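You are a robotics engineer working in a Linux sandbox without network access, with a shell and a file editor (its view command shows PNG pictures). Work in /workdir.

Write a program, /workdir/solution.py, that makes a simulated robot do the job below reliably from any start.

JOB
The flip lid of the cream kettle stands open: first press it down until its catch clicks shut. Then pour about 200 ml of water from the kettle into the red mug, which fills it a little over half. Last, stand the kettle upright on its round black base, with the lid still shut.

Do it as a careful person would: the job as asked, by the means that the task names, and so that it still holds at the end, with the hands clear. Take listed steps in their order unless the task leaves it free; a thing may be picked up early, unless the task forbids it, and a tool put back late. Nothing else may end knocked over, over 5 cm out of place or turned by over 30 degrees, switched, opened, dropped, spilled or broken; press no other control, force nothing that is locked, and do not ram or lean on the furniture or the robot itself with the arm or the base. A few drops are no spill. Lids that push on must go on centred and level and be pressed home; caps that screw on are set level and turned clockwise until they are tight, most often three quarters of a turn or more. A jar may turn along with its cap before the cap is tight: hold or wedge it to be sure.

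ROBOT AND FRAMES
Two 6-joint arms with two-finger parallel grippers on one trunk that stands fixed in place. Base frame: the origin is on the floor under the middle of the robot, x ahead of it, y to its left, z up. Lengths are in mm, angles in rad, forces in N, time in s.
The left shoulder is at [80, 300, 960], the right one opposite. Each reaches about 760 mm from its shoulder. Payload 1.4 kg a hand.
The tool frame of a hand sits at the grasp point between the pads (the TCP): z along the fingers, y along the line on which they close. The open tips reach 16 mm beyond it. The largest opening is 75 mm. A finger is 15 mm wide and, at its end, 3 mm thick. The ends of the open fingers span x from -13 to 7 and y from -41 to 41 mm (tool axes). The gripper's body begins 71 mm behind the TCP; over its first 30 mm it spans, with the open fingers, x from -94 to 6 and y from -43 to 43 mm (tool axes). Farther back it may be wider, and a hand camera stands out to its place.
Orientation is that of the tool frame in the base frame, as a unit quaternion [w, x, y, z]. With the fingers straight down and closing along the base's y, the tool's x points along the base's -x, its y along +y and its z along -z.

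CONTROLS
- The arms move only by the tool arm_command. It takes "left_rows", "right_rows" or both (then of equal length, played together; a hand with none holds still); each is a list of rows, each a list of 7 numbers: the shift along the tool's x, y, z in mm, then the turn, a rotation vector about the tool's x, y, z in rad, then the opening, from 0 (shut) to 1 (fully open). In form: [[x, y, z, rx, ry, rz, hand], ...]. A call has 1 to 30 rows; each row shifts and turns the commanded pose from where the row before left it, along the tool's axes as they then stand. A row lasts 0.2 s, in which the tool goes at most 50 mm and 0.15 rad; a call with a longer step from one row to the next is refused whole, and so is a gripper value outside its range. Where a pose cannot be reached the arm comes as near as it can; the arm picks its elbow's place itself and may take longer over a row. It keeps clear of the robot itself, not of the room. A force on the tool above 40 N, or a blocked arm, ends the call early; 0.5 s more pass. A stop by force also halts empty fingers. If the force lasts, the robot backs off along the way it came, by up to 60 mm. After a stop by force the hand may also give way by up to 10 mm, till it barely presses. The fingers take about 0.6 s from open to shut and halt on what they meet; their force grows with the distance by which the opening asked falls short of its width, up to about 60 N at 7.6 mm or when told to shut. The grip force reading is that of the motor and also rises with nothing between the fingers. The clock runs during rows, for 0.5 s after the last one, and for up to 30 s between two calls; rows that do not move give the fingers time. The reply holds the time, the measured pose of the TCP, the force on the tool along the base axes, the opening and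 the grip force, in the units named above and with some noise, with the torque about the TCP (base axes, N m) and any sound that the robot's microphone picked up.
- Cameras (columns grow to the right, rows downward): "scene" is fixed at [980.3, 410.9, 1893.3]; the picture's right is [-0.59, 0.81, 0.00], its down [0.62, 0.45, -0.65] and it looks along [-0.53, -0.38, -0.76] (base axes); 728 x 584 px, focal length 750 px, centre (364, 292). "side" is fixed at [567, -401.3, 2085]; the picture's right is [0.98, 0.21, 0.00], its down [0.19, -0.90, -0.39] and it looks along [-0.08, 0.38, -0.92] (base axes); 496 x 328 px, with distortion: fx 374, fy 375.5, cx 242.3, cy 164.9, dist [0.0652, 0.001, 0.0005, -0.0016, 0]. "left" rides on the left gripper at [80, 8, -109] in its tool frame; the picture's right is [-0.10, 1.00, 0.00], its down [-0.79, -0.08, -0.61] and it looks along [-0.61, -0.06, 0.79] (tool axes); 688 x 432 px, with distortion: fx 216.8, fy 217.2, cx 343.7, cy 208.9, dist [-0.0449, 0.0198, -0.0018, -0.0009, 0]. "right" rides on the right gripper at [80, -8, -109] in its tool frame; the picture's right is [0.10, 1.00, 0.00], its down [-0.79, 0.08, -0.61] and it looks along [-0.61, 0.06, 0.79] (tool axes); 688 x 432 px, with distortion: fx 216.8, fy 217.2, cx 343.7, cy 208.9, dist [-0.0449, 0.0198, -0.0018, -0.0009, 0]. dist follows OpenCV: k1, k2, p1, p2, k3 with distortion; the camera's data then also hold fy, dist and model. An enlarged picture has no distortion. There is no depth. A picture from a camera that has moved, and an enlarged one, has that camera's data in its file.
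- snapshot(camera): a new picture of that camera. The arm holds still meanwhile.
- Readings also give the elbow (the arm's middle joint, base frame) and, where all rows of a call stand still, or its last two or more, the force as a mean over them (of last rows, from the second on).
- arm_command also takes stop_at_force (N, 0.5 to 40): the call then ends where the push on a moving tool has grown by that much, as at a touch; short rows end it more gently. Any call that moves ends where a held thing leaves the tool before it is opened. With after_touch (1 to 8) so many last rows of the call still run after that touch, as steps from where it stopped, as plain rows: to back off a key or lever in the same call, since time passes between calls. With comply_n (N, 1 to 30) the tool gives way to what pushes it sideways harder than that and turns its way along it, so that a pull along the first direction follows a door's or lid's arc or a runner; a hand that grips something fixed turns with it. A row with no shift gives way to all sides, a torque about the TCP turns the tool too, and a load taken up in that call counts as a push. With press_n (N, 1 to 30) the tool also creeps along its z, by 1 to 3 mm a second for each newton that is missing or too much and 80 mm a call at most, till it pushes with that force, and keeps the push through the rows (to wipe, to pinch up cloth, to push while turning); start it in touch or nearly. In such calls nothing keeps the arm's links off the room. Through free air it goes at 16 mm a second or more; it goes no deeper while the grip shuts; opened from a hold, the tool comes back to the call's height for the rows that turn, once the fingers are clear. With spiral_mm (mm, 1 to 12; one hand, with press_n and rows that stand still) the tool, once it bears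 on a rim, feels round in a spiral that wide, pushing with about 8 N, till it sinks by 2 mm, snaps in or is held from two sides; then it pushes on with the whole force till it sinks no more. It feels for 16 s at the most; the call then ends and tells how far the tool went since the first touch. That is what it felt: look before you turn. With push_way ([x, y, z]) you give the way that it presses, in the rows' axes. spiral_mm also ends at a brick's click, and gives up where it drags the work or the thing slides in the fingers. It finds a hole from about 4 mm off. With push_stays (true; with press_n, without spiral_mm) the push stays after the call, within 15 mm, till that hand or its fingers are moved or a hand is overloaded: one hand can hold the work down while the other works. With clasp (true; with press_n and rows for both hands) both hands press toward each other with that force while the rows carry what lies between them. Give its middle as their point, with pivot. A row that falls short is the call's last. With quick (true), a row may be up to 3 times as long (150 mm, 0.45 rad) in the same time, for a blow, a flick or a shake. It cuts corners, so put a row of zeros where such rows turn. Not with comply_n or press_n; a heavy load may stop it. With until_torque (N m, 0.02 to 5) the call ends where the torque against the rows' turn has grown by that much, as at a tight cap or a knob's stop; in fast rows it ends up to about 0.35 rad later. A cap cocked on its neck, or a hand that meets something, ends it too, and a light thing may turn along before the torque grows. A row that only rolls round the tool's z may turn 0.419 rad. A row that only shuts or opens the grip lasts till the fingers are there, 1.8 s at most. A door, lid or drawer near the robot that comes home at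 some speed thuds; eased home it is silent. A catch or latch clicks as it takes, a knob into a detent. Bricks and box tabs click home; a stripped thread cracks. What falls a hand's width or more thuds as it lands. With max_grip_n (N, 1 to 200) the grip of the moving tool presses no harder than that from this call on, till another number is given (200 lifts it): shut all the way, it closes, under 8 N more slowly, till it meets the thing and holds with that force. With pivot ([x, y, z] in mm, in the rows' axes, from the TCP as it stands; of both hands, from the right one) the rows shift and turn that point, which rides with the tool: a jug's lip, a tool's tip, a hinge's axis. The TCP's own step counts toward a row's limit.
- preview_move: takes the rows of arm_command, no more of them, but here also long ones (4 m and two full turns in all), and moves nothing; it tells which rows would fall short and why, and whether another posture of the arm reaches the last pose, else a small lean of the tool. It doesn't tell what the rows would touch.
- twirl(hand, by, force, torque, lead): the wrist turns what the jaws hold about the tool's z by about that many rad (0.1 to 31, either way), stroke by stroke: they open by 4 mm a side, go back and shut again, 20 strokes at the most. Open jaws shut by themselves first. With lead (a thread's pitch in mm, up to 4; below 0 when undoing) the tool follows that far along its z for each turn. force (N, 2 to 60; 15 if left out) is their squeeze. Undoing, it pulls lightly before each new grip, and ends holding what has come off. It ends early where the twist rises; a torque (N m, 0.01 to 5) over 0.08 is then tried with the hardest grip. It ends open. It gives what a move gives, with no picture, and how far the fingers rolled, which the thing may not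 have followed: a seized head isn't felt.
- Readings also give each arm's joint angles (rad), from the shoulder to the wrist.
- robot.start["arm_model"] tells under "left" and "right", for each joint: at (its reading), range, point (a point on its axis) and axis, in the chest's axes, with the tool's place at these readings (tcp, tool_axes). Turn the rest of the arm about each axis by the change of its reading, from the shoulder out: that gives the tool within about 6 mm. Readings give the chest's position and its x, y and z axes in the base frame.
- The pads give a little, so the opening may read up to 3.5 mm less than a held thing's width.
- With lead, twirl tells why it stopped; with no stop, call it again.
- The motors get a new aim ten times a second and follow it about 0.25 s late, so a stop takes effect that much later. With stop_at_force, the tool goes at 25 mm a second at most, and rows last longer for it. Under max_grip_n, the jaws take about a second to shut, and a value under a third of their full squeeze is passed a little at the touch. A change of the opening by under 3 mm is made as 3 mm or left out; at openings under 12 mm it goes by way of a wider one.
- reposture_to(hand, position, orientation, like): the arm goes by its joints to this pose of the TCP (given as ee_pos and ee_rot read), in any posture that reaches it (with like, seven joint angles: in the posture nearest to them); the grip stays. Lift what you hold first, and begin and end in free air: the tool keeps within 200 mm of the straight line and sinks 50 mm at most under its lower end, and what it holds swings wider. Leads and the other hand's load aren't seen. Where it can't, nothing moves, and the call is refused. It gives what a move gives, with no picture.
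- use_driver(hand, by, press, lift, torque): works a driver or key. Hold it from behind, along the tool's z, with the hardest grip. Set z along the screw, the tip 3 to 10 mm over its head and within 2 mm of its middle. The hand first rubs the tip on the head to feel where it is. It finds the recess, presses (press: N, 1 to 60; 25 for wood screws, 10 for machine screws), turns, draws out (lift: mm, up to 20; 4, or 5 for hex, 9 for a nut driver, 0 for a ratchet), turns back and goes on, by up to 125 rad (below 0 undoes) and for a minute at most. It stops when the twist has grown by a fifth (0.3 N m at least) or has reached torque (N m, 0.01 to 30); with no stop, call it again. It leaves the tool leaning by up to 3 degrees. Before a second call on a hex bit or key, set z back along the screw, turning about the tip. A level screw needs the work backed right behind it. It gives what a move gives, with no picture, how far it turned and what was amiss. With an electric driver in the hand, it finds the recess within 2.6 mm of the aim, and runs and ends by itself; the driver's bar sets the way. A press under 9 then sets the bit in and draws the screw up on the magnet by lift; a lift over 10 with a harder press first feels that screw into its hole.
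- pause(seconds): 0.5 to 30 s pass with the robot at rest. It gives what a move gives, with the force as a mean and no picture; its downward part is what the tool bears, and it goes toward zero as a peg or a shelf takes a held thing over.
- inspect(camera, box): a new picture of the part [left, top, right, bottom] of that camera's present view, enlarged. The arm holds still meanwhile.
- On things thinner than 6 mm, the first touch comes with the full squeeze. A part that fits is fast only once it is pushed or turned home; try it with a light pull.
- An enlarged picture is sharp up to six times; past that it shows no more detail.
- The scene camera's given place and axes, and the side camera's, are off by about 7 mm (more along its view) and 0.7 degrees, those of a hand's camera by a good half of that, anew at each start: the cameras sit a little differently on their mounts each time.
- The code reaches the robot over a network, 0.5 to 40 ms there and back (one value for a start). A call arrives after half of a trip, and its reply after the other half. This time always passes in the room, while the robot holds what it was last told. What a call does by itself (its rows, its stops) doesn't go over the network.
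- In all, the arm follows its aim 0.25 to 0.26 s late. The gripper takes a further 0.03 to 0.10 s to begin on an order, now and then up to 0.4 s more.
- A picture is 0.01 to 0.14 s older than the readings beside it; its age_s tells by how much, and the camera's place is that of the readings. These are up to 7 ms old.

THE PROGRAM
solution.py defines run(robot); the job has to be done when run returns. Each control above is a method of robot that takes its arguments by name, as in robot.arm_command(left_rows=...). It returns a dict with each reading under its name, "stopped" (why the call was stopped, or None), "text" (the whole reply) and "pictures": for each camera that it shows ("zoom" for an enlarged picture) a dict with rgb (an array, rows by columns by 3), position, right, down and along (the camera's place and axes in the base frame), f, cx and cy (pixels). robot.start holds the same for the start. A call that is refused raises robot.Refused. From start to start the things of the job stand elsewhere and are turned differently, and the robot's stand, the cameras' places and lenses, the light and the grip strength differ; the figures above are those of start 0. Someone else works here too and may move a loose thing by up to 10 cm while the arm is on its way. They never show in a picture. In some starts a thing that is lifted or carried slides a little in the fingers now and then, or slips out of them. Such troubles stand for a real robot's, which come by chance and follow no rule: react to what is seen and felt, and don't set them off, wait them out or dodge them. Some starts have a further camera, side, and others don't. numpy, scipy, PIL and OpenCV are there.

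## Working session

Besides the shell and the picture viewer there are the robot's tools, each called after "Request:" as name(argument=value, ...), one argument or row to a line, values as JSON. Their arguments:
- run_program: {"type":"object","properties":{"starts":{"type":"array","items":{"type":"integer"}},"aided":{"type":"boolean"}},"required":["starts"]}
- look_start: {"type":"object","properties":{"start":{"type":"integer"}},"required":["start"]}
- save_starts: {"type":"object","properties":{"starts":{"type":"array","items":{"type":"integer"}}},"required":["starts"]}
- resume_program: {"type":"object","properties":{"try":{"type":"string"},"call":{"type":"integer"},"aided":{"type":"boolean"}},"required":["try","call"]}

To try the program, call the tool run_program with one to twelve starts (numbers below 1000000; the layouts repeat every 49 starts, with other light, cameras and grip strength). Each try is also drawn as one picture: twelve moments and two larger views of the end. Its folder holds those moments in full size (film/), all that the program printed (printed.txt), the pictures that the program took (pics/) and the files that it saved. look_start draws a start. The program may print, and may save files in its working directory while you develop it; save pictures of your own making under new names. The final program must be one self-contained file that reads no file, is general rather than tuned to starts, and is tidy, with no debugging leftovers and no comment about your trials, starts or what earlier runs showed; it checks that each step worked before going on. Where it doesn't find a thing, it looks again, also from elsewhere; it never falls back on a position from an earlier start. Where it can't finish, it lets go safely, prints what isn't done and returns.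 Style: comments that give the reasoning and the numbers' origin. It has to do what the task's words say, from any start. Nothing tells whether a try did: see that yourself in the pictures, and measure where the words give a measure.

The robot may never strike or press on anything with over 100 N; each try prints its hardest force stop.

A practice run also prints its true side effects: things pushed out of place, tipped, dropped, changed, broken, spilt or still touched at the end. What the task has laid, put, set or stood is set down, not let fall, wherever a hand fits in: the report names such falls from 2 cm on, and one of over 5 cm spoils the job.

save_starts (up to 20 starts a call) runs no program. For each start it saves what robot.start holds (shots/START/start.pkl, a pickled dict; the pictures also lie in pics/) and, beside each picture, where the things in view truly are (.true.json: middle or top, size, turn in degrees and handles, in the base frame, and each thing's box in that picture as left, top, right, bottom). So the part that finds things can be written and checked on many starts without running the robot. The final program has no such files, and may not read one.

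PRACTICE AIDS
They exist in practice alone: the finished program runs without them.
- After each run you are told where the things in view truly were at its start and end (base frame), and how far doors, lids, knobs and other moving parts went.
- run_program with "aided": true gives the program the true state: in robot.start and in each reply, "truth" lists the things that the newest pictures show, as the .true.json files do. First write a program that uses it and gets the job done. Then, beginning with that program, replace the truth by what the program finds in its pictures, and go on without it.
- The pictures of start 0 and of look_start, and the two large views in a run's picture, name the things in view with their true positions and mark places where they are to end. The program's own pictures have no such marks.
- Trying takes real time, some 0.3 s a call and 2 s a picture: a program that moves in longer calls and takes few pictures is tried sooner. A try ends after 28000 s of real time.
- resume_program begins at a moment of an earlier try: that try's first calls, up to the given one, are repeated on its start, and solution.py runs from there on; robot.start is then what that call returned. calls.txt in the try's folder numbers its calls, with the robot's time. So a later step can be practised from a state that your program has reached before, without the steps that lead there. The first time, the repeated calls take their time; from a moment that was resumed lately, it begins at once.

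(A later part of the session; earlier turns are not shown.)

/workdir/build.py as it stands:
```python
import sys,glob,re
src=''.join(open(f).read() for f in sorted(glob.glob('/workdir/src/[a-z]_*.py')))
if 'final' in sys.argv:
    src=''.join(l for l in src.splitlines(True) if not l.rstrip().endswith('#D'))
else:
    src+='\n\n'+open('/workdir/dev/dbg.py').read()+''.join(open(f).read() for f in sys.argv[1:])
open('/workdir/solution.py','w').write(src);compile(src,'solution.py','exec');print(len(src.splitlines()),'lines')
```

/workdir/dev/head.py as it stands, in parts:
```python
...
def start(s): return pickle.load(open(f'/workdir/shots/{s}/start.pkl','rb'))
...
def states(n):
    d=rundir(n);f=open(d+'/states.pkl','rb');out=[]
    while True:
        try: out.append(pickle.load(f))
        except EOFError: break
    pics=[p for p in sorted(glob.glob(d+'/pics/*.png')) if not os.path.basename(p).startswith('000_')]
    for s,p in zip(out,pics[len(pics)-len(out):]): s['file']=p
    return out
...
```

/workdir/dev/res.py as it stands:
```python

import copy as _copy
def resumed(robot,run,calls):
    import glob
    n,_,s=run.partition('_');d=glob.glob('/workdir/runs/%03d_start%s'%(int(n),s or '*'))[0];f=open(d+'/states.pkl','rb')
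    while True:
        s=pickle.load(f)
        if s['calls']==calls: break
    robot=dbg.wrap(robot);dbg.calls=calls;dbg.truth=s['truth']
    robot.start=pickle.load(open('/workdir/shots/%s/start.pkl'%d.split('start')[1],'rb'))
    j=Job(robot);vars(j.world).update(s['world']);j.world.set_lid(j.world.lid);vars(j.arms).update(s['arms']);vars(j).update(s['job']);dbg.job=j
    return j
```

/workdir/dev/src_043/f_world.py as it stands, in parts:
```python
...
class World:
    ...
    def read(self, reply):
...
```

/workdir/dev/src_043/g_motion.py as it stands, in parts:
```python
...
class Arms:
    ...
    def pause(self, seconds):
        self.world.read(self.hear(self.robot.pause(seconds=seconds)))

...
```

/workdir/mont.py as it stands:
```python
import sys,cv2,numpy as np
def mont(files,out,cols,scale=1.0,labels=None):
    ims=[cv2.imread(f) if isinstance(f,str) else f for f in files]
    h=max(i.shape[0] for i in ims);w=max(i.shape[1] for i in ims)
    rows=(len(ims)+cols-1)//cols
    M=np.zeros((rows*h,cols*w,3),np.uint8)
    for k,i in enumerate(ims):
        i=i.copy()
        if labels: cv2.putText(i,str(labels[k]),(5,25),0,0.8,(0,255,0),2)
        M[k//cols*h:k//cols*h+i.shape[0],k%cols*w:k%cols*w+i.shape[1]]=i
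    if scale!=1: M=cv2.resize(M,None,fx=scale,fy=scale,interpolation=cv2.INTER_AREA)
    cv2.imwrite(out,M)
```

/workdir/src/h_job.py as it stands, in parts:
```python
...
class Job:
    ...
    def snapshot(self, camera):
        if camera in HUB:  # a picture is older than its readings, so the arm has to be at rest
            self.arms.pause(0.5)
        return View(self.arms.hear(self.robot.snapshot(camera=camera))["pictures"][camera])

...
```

```bash
cd /workdir; cut -c1-175 runs/047_start132/dbg.txt | sed -n 12,90p
```

```text
33 55s spun [583.  75. 930.] yaw -148.9 tilt -0.2 side -0.2
34 55s take ('right', -1) now -36.16 ('right', 50, -35)
39 61s approach ['kettle'] [583.  75. 930.] yaw -148.7 tilt -0.2 side -0.3
47 68s pinch w 22.0 [583.  75. 930.] yaw -148.7 tilt -0.2 side -0.3
53 75s spun [580.  74. 930.] yaw 179.4 tilt -0.1 side 0.1
54 75s take ('right', -1) now 0.99 False
58 82s approach ['kettle'] [580.  74. 930.] yaw 179.3 tilt -0.1 side 0.1
73 92s grasp w 20.2 slid -2 [578.  74. 930.] yaw 179.1 tilt -0.0 side 0.1 grip [-1.3 -4.7  1.2 -0.2 -0.6 -0.5]
74 92s pour 0.139 152.0
76 100s    dq [ 0.2  4.   2.8  7.6 -2.5 -0.9] model [ 0.   3.1  3.1  7.4 -2.3 -1.2] q [ 1.  0. 91. 12. 70. 58.]
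80 101s carried [ 372. -120. 1078.] yaw 152.0 tilt 65.0 side 0.6 off [ 5.9  1.3 -6.5 -0.5  0.3 -0. ] grip [-1.4 -3.6  0.3 -0.2 -0.9 -0.3]
80 101s pour 0.121 152.0
80 101s vantage 18 left
81 108s STOP left stopped in row 20 (left hand): the arm was blocked; the commanded pose is now the measured one stopped in row 20 (left hand): the arm was blocked; the comman
81 108s SETBACK no camera can see into the mug
82 109s set down 43 [1.] [0.8]
85 122s    dq [ 0.3 -1.5  0.6  4.8 -3.7  4.1] model [0.  4.2 3.1 7.  3.4 7.6] q [ 52.  29.  90. -12. -39.  17.]
89 123s carried [496. -28. 930.] yaw 101.0 tilt 0.4 side 1.3 off [-13.8 -17.8   0.2   0.1   1.3  -4. ] grip [-1.3 -3.3  0.3  0.1 -1.3 -0.9]
93 127s   miss scene kettle [323.     0.3   17.13]
93 127s refit False
93 127s searched scene kettle True [474. -16.]
95 133s fingers clear by -4
99 137s fingers clear by -6
101 138s   miss scene kettle [338.     0.65  41.97]
101 138s refit True
103 141s   miss right mug [71.    0.49  0.96]
103 141s refit True
103 141s fingers clear by -1
104 143s let go [437.  -2. 930.] yaw 146.6 tilt -0.2 side -0.1
107 147s pour 0.102 150.0
107 147s vantage 18 left
108 147s take ('right', -1) now 1.00 False
112 156s approach ['base', 'kettle'] [437.  -1. 929.] yaw 146.7 tilt -0.1 side -0.1
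125 166s   miss scene kettle [363.     0.4    6.04]
125 166s refit True
132 172s grasp w 21.6 slid -24 [438.   3. 930.] yaw 140.9 tilt -0.2 side -0.0 grip [  1.9   3.2 -22.9   4.1  -0.4   0.7]
133 172s pour 0.07 150.0
135 180s    dq [ 0.1  7.8  5.4 14.1 -6.9 -0.8] model [ 0.   3.2  3.1  7.2 -4.  -0.9] q [ 3.  1. 96. 19. 66. 54.]
139 181s carried [ 369. -119. 1035.] yaw 147.3 tilt 72.7 side 7.5 off [ -0.3  -4.7 -49.2  -2.4  10.5  -3.2] grip [  1.    3.4 -23.7   3.9  -0.5   0.1]
139 181s pour 0.058 150.0
139 181s vantage 17 left
154 194s pour 68.0 [0 0] [ 369. -117. 1032.] yaw 146.9 tilt 72.1 side 5.1 grip [  1.1   2.5 -23.5   4.2  -0.6  -0.4]
163 199s pour 70.0 [0 0] [ 369. -112. 1045.] yaw 146.6 tilt 76.6 side 6.7 grip [  1.5   2.4 -23.6   4.4  -0.6  -0.5]
172 203s pour 72.0 [0 0] [ 374. -107. 1054.] yaw 146.5 tilt 78.6 side 6.7 grip [  1.    2.6 -23.7   4.4  -0.6  -0.5]
185 210s pour 74.0 [0 0 0 0] [ 377. -103. 1060.] yaw 146.4 tilt 80.4 side 6.4 grip [  1.1   2.8 -24.    4.4  -0.7  -0.5]
198 217s pour 76.0 [0 0 0 0] [ 382. -100. 1064.] yaw 147.0 tilt 81.8 side 6.2 grip [  0.9   3.3 -23.2   4.3  -0.9  -0.5]
211 224s pour 78.0 [0 0 0 0] [ 383. -101. 1070.] yaw 147.0 tilt 84.3 side 6.3 grip [  1.    3.2 -24.    4.4  -0.9  -0.6]
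224 231s pour 80.0 [0 0 0 0] [ 387. -103. 1076.] yaw 146.8 tilt 86.2 side 6.5 grip [  0.9   3.1 -24.3   4.4  -0.9  -0.6]
237 238s pour 82.0 [0 0 0 0] [ 387. -102. 1084.] yaw 146.4 tilt 89.0 side 6.8 grip [  1.    2.9 -23.7   4.4  -1.   -0.7]
250 245s pour 84.0 [0 0 0 0] [ 393. -104. 1091.] yaw 146.4 tilt 90.6 side 6.6 grip [  1.    3.1 -23.2   4.4  -1.2  -0.7]
263 252s pour 86.0 [0 0 0 0] [ 397. -104. 1100.] yaw 146.3 tilt 92.7 side 6.6 grip [  0.6   2.5 -23.6   4.4  -1.4  -0.8]
276 259s pour 88.0 [0 0 0 0] [ 398. -104. 1107.] yaw 146.1 tilt 94.8 side 6.6 grip [  0.5   2.4 -23.5   4.5  -1.5  -0.7]
287 265s poured left 0 0 [ 391. -104. 1051.] yaw 148.3 tilt 71.4 side 4.1 grip [  0.4   2.3 -23.4   4.4  -1.4  -0.8]
289 270s pour 0.074 152.0
291 274s    dq [ 0.1  7.1  4.8 11.3 -6.   0.2] model [ 0.   3.2  3.1  7.  -4.4 -0.6] q [ 2.  2. 93. 24. 70. 50.]
295 275s carried [ 364. -122. 1050.] yaw 150.0 tilt 71.4 side 5.4 off [ -0.6  -1.5 -34.3  -1.6   8.2  -2.3] grip [  1.    2.6 -23.2   4.3  -1.2  -0.7]
295 275s pour 0.071 152.0
295 275s vantage 18 left
300 284s   miss left kettle [171.     0.43  11.69]
312 289s poured left 307 308 [ 358. -124. 1029.] yaw 150.1 tilt 71.6 side 5.0 grip [  0.9   3.  -23.    4.2  -1.1  -0.8]
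314 295s seat [181.9 450.3 -82.9]
314 295s base {('left', 1): np.float64(1.0), ('left', -1): np.float64(1.0), ('right', 1): np.float64(-36.16), ('right', -1): np.float64(-36.16)}
314 295s set down 58 [0.96] [0.8]
316 303s    dq [ -0.1  -1.5   7.2 -16.3  -2.3  10.5] model [ 0.   3.4  3.2 13.1 -1.4  6.2] q [ 24.   8. 123. -19.  60. -15.]
320 304s carried [513. -18. 934.] yaw 174.8 tilt 0.0 side -3.4 off [ 2.7 -8.3  3.9  3.4 -0.1 -5.2] grip [  0.6   3.1 -21.5   3.3  -1.1  -0.7]
326 310s   miss right base [90.    0.13  0.43]
326 310s refit False
326 310s fingers clear by 38
327 312s let go [510. -33. 933.] yaw 165.3 tilt -0.0 side -0.3
328 312s take ('left', 1) now -0.51 ('left', -80, 20)
333 321s approach ['kettle'] [509. -33. 931.] yaw 165.4 tilt -0.3 side -0.2
339 326s pinch w 21.2 [509. -33. 931.] yaw 165.3 tilt -0.3 side -0.1
345 332s spun [511. -32. 930.] yaw -175.0 tilt -0.2 side -0.3
346 332s take ('left', 1) now 1.00 False
351 339s approach ['kettle'] [511. -32. 930.] yaw -174.7 tilt -0.1 side -0.2
366 348s grasp w 20.5 slid -0 [510. -33. 930.] yaw -174.6 tilt -0.1 side -0.1 grip [ 0.8  1.6  0.9  0.  -0.3 -0. ]
367 348s seat [ 25.2 360.3  16.2]
367 348s base {('left', 1): np.float64(1.0), ('left', -1): np.float64(1.0), ('right', 1): np.float64(-36.16), ('right', -1): np.float64(-36.16)}
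370 357s    dq [ 0.2  0.3  0.5  1.7 -0.6 -1.1] model [ 0.   2.8  2.   2.8 -2.6 -6.5] q [-20.  27.  86.  -8.  54. -23.]
```

```bash
cd /workdir && grep "^81 " runs/047_start132/dbg.txt | cut -c200-400; sed -n 78,108p runs/047_start132/calls.txt | paste -sd' '; cat > /tmp/t5.py <<'E'
exec(open('/workdir/dev/head.py').read())
S=states('47_132')
for s in S:
    if 76<s['calls']<143: print(s['calls'],s['camera'],end='; ')
pick=[78,86,87,88,92,94,96,100,106,124,131,137]
mont([s['file'] for s in S if s['calls'] in pick],'/workdir/v/a.png',4,0.62,[s['calls'] for s in S if s['calls'] in pick])
E
python /tmp/t5.py
```

```text
ured one [ 0.1 -1.4  1.1 -1.3  0.6 -0.4]

78 100.9 s snapshot 79 100.9 s snapshot 80 101.0 s snapshot 81 108.0 s arm_command 82 109.0 s pause 83 114.0 s arm_command 84 120.5 s arm_command 85 121.5 s pause 86 122.6 s pause 87 122.6 s snapshot 88 122.6 s snapshot 89 122.7 s snapshot 90 124.5 s arm_command 91 125.5 s arm_command 92 126.8 s arm_command 93 126.8 s snapshot 94 133.0 s pause 95 133.0 s snapshot 96 134.7 s arm_command 97 134.7 s snapshot 98 136.7 s pause 99 136.7 s snapshot 100 138.4 s arm_command 101 138.4 s snapshot 102 140.8 s pause 103 140.8 s snapshot 104 142.7 s arm_command 105 143.4 s arm_command 106 147.4 s arm_command 107 147.4 s snapshot 108 149.6 s snapshot
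77 right; 78 scene; 79 side; 86 right; 87 scene; 88 side; 92 scene; 94 right; 96 scene; 98 right; 100 scene; 102 right; 106 scene; 107 scene; 109 scene; 111 right; 116 scene; 118 right; 124 scene; 126 right; 129 scene; 131 right; 132 scene; 136 right; 137 scene; 138 side; 140 scene; 141 side; 
```

View /workdir/v/a.png

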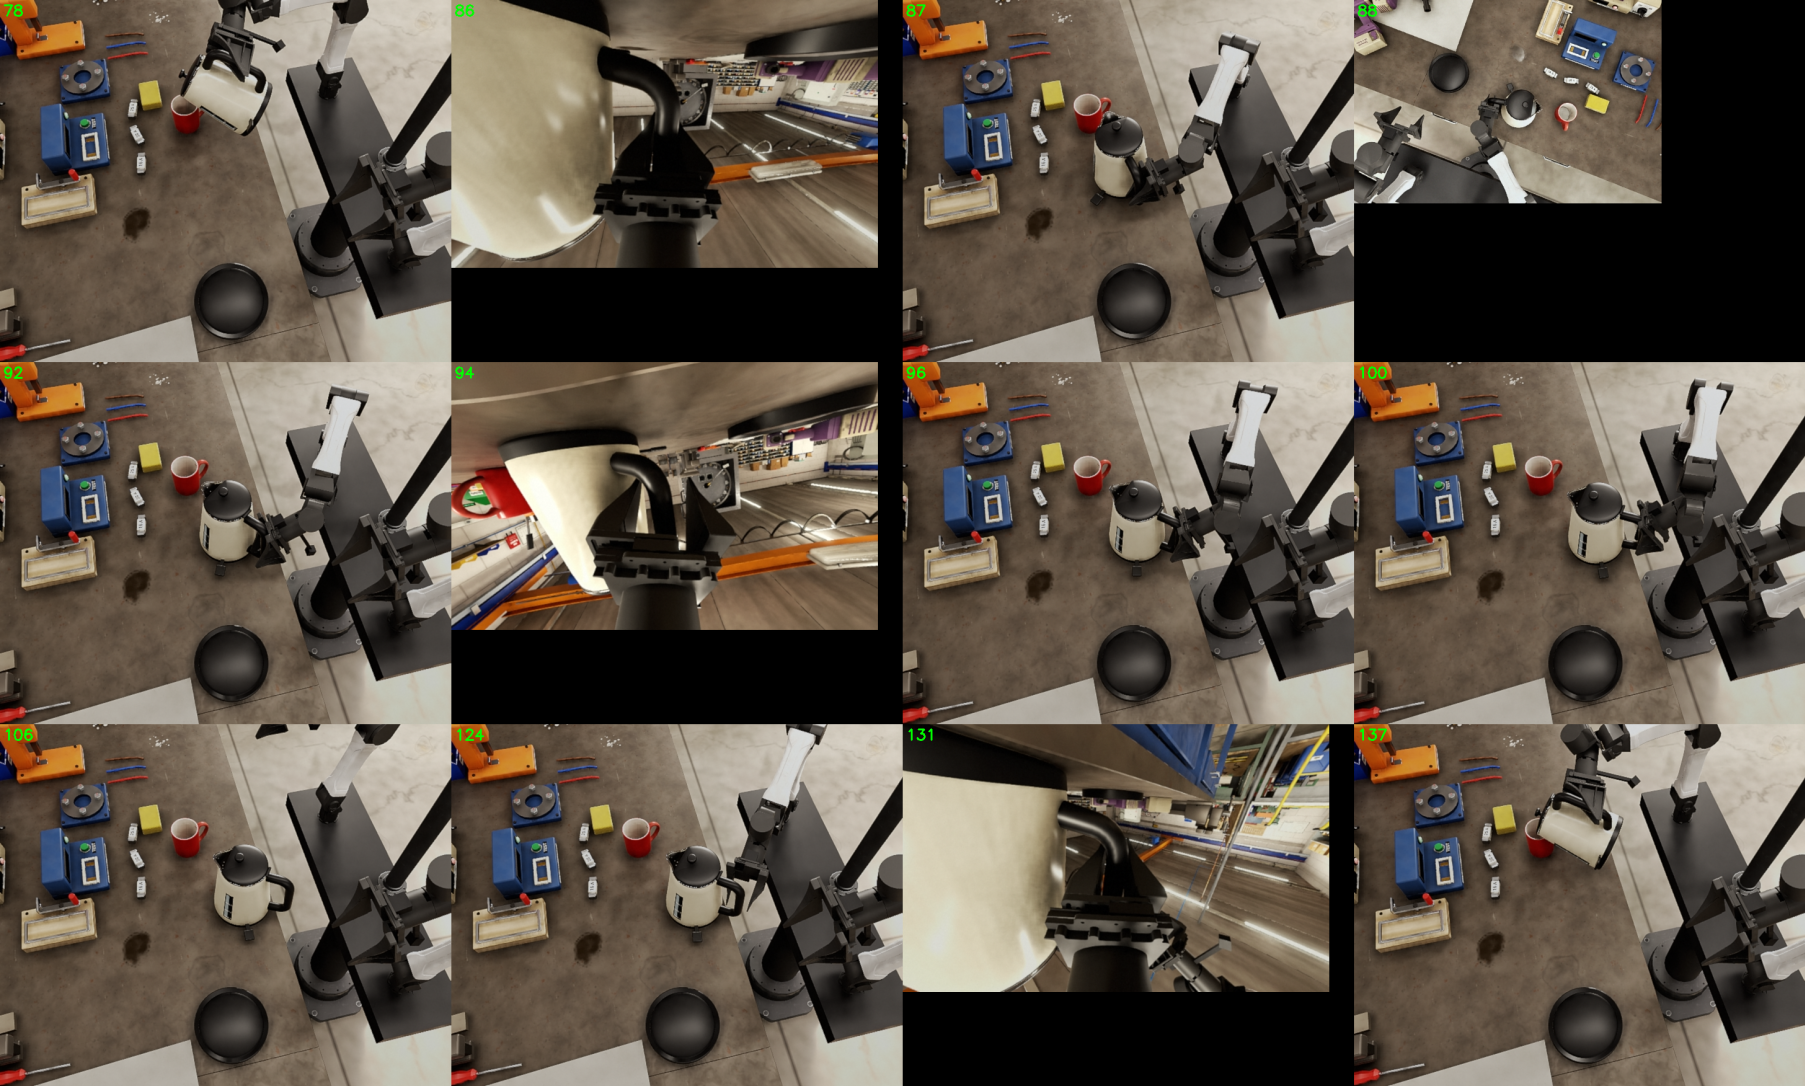

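```bash
cd /workdir && cat > dev/x.py <<'E'
def run(robot):
    print(robot.start['text'])
    for _ in range(2):
        o=robot.pause(seconds=1);print(o['right_joint angles'],o['left_joint angles'])
    robot.snapshot(camera='scene');robot.snapshot(camera='side');robot.snapshot(camera='left')
E
python build.py dev/res.py dev/x.py; python - <<'E'
exec(open('/workdir/dev/head.py').read())
S=states('47_132');s=[s for s in S if s['calls']==79][0]
print({h:(q).round(3) for h,q in s['world']['joints'].items()},{h:(q).round(3) for h,q in s['arms']['command'].items()})
E
```

```text
1880 lines
{'left': array([-0.  , -0.5 ,  1.3 ,  1.01, -0.01, -0.01]), 'right': array([0.02, 0.  , 1.59, 0.21, 1.22, 1.01])} {'left': array([ 0. , -0.5,  1.3,  1. ,  0. ,  0. ]), 'right': array([ 0.02, -0.07,  1.54,  0.07,  1.27,  1.02])}
```

Request:
resume_program(
  try="047_start132",
  call=81,
)

```text
start 132: the program ran to its end; ended at 111 s after 5 calls; force stops 0; side effects: kettle tipped; kettle is still touched; picture: runs/048_start132/film.png
truly, at the start (base frame, mm): kettle lid middle [580.0, 16.0, 1186.0], turned to 81.8 degrees (shut 0.0, open 82.0); kettle middle [582.0, 38.0, 1028.0], turned -96.0 degrees; mug middle [538.0, -232.0, 977.0], turned -162.0 degrees; kettle base middle [545.0, 323.0, 941.0], turned 3.0 degrees; kettle switch middle [483.0, 24.0, 952.0], turned to 0.0 degrees (shut 0.0, open 14.0); assembly bench third drawer middle [556.0, 300.0, 762.0], slid to 0.0 (shut 0.0, open 379.0); bench sponge middle [650.0, -350.0, 945.0]
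truly, at the end (base frame, mm): kettle lid middle [524.0, -218.0, 1099.0], turned to -0.0 degrees (shut 0.0, open 82.0); kettle middle [435.0, -163.0, 1096.0], turned 125.0 degrees; mug middle [538.0, -232.0, 977.0], turned -162.0 degrees; kettle base middle [545.0, 323.0, 941.0], turned 3.0 degrees; kettle switch middle [418.0, -40.0, 1085.0], turned to -0.0 degrees (shut 0.0, open 14.0); cartridge fuse middle [710.0, -110.0, 941.0], turned -100.0 degrees; cartridge fuse middle [710.0, -210.0, 941.0], turned -74.0 degrees; bench sponge middle [650.0, -350.0, 945.0]; cartridge fuse middle [710.0, -310.0, 941.0], turned -106.0 degrees
truly, parts that move: kettle lid turns from 0 (shut) to 82 (open) degrees: 81.8 at the start, -0 to 81.8 on the way, -0 at the end; kettle switch turns from 0 (shut) to 14 (open) degrees: 0 at the start, 0 to 0 on the way, -0 at the end; assembly bench third drawer slides from 0 (shut) to 379 (open) mm: 0 at the start, 0 to 0 on the way, 0 at the end; drilling jig clamp turns from 0 (shut) to 90 (open) degrees: -0 at the start, -0 to -0 on the way, -0 at the end; drilling jig wing screw turns from 0 (shut) to 1440 (open) degrees: 0 at the start, 0 to 0 on the way, 0 at the end; assembly bench fourth drawer slides from 0 (shut) to 379 (open) mm: 0 at the start, 0 to 0 on the way, 0 at the end
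clock: 108.0
left_ee_pos: [551.8, -23.6, 1362.3]
left_ee_rot: [0.712, 0.681, 0.063, 0.159]
left_ft_force: [-8.6, 3.2, -7.7]
left_moment: [-0.05, -0.09, 0.01]
left_grip_width: 74.9
left_grasp_force: 0.1
left_joint angles: [0.422, 0.613, 0.0, 0.494, 0.37, 0.738, -1.628]
left_elbow: [216.9, 229.1, 1175.9]
right_ee_pos: [425.8, -124.7, 1185.0]
right_ee_rot: [0.17, 0.062, 0.763, 0.621]
right_ft_force: [0.9, -1.1, -9.4]
right_moment: [0.5, -0.07, 0.14]
right_grip_width: 20.2
right_grasp_force: 56.6
right_joint angles: [0.023, 0.054, 0.0, 1.641, 0.323, 0.407, 0.97]
right_elbow: [94.0, -298.9, 1224.0]
left joints allow a turn about the tool's z of: [0.349, 0.0]
chest position: [-0.0, 0.0, 959.9]
chest axes: [[1.0, 0.0, -0.0003], [0.0, 1.0, 0.0001], [0.0003, -0.0001, 1.0]]
stops so far: 1
stopped in row 20 (left hand): the arm was blocked; the commanded pose is now the measured one
[0.023, 0.054, 0.0, 1.641, 0.323, 0.407, 0.969] [0.422, 0.614, 0.0, 0.497, 0.372, 0.738, -1.628]
[0.023, 0.054, 0.0, 1.641, 0.323, 0.407, 0.969] [0.422, 0.614, 0.0, 0.504, 0.372, 0.738, -1.628]
```

```bash
cd /workdir && ls runs/048_start132/pics; python - <<'E'
from mont import mont
import glob
mont(sorted(glob.glob('runs/048_start132/pics/*.png'))[-3:],'v/a.png',3,0.85)
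E
grep -l "joints allow" runs/*/printed.txt | head; cat runs/047_start132/calls.txt | sed -n 76,83p; ls runs/047_start132
```

```text
099_scene.json
099_scene.png
100_side.json
100_side.png
101_left.json
101_left.png
runs/003_start3/printed.txt
runs/048_start132/printed.txt
76 99.9 s pause
77 100.9 s pause
78 100.9 s snapshot
79 100.9 s snapshot
80 101.0 s snapshot
81 108.0 s arm_command
82 109.0 s pause
83 114.0 s arm_command
calls.txt
dbg.txt
film
film.png
log.pkl
pics
printed.txt
solution.py
states.pkl
```

View /workdir/v/a.png

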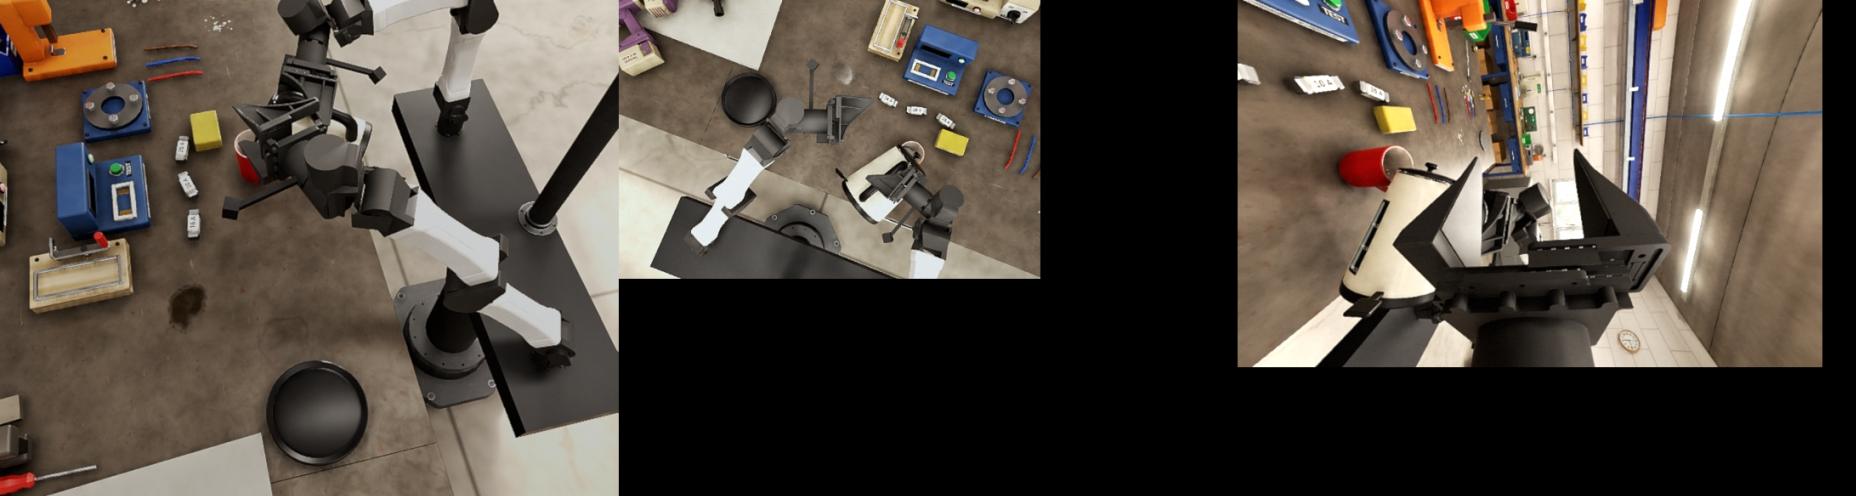

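```bash
cd /workdir && wc -l src/*.py && cat src/g_motion.py
```

```text
   99 src/a_geom.py
  117 src/b_arm.py
   95 src/c_shapes.py
  232 src/d_vision.py
   33 src/e_room.py
  277 src/f_world.py
  141 src/g_motion.py
  825 src/h_job.py
 1819 total


# ---------------------------------------------------------------- moving the arms

class Setback(Exception):
    """A step went wrong and has to be begun again; the message says why."""


PARKED = np.array([0, -0.5, 1.3, 1.0, 0, 0])  # drawn back, with the hand 380 mm over the bench
ROW = np.array([48, 0.145])  # mm and rad: just within what one row may do
MOST_ROWS = 30


def timed(hand, path, paces=1.0):
    """A path of joint vectors, closely spaced, and how many rows it takes to each of them."""
    path = np.asarray(path)
    fine = np.vstack([np.linspace(a, b, 12, endpoint=False) for a, b in zip(path, path[1:])]
                     + [path[-1]])
    tools = tool_at(hand, fine)
    turns = turn_of(np.swapaxes(tools[:-1, :3, :3], 1, 2) @ tools[1:, :3, :3])
    rows = (np.c_[norm(np.diff(tools[:, :3, 3], axis=0)), norm(turns)] / ROW).max(1)
    rows = rows / np.repeat(np.broadcast_to(paces, len(path) - 1), 12) + 1e-6
    return fine, np.r_[0, np.cumsum(rows)]


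class Arms:
    """Plans and plays moves. All joint vectors here are the motors' angles."""

    def __init__(self, robot, world):
        self.robot, self.world = robot, world
        self.command = dict(world.joints)
        self.opening = dict.fromkeys(HUB, 1.0)
        self.clicked = False
        self.chance = np.random.default_rng(1)

    def hear(self, reply):
        self.clicked |= "click" in reply["text"]
        return reply

    def pause(self, seconds):
        self.world.read(self.hear(self.robot.pause(seconds=seconds)))

    def play(self, hand, path, paces=1.0, opening=None):
        """Move the command along a path; False if the robot stopped or fell short."""
        if opening is not None:
            self.opening[hand] = opening
        fine, rows = timed(hand, [self.command[hand], *path], paces)
        marks = np.linspace(0, rows[-1], int(np.ceil(rows[-1])) + 1)
        tools = tool_at(hand, np.transpose([np.interp(marks, rows, q) for q in fine.T]))
        steps = [inverse(a) @ b for a, b in zip(tools, tools[1:])]
        rows = [np.r_[s[:3, 3], turn_of(s[:3, :3]), self.opening[hand]].tolist() for s in steps]
        for first in range(0, len(rows), MOST_ROWS):
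            reply = self.robot.arm_command(**{hand + "_rows": rows[first:first + MOST_ROWS]})
            self.world.read(self.hear(reply))
            if reply["stopped"] or "reach" in reply["text"]:
                dbg("STOP", hand, reply["stopped"], reply["text"].split("\n")[-1], ((self.world.joints[hand] - fine[-1]) / DEG).round(1))  #D
                self.command[hand] = self.world.joints[hand]  # the robot now holds where it is
                return False
        self.command[hand] = fine[-1]
        return True

    def grip(self, hand, opening):
        return self.play(hand, [self.command[hand]], opening=opening)

    def reach(self, hand, tools):
        return joints_for(hand, tools) - self.world.offset(hand)

    def tool(self, hand, q):
        return tool_at(hand, q + self.world.offset(hand))

    def glide(self, hand, tools, pace=0.5, opening=None):
        """Through some poses of the tool that lie close together."""
        path = self.reach(hand, np.array(tools))
        if slack(path).min() < 0:
            return False
        return self.play(hand, path, pace, opening)

    def settle(self, hand, tool, within=2.5):
        """Friction holds the joints up to two degrees off their command: aim beyond by as much."""
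        goal = self.reach(hand, tool)
        for _ in range(4):
            miss = step_between(self.world.tool(hand), tool)
            if norm(miss[:3]) < within and norm(miss[3:]) < 1.5 * DEG:
                return True
            aimed = np.clip(self.command[hand] + goal - self.world.joints[hand], LOW, HIGH)
            if np.isnan(aimed).any() or not self.play(hand, [aimed], 0.5):
                return False
        return norm(step_between(self.world.tool(hand), tool)[:3]) < 3 * within

    def floor(self, points):
        """The height to keep above: 35 mm for small things, more away from the job's corner."""
        apart = np.min([norm(points[..., :2] - at[:2, 3]) for at in self.world.at.values()]
                       + [np.full(points.shape[:-1], 450)], 0)
        return BENCH + 35 + np.clip(np.minimum(apart - 280, points[..., 0] - 330), 0, None)

    def balls(self, hand, q, opening):
        return arm_balls(hand, q + self.world.offset(hand), opening)

    def gaps(self, hand, q, opening, names=THINGS):  #D
        centres, radii = self.balls(hand, q, opening)  #D
        return centres, radii, np.min([self.world.gap(name, centres) for name in names], 0) - radii  #D
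    #D
    def clearances(self, hand, q, opening, names=THINGS):
        """The least distance of the arm from the things and the other arm, and from the bench."""
        centres, radii = self.balls(hand, q, opening)
        other = np.column_stack(self.world.balls(OTHER[hand]))[::2]
        gaps = [self.world.gap(name, centres) for name in names if name in self.world.at]
        gaps = np.min([balls_gap(centres, other) - 20, *gaps], 0) - radii
        above = (centres[..., 2] - self.floor(centres) - radii)[..., :-3]  # not the shoulder
        return np.nan_to_num(np.stack([gaps.min(-1), above.min(-1) + 20], -1), nan=-999)

    def room(self, hand, q, opening, names=THINGS):
        return self.clearances(hand, q, opening, names).min(-1)

    def go(self, hand, goal, opening=None):
        """Travel by the shortest of some random routes that keeps 30 mm from everything."""
        start, best = self.world.joints[hand], (-np.inf, None)
        wide = max(self.opening[hand], opening or 0)
        ends = self.clearances(hand, np.array([start, goal]), wide)
        t = np.linspace(0, 1, 13)[1:, None]
        for spread in (0, 0.15, 0.3, 0.3, 0.45, 0.45, 0.6, 0.6):
            count = 50 if spread else 1
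            vias = start + np.sort(self.chance.random((count, 2, 1)), 1) * (goal - start)
            drawn_back = self.chance.random((count, 2, 1)) * min(1, 3 * spread)
            vias += (PARKED - vias) * drawn_back * [0, 1, 1, 1, 0, 0]
            vias = np.clip(vias + self.chance.normal(0, spread, vias.shape), LOW + 0.1, HIGH - 0.1)
            routes = np.insert(np.tile([start, goal], (count, 1, 1)), [1, 1], vias, axis=1)
            q = routes[:, :-1, None] + t * np.diff(routes, axis=1)[:, :, None]
            q = q.reshape(count, -1, 6)
            gone = np.cumsum(norm(np.diff(q, axis=1, prepend=routes[:, :1])), 1)[..., None]
            # Near an end that is itself closer than that, the distance only has to grow: by
            # 40 mm a radian from the things, by 150 from the bench, which a hand may start below.
            need = np.minimum(ends[0] + [40, 150] * gone, ends[1] + 40 * (gone[:, -1:] - gone)) - 3
            short = (self.clearances(hand, q, wide) - need.clip(max=30)).min((1, 2)).clip(max=0)
            merit = short - gone[:, -1, 0]
            if merit.max() > best[0]:
                best = merit.max(), routes[merit.argmax(), 1:], short[merit.argmax()]
            if best[2] == 0:
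                break
        dbg("go", hand, "spread", spread, "short %.0f" % best[2], ends.round().tolist()) if spread > 0.15 else 0  #D
        return best[2] > -12 and self.play(hand, best[1], 0.8, opening)
```

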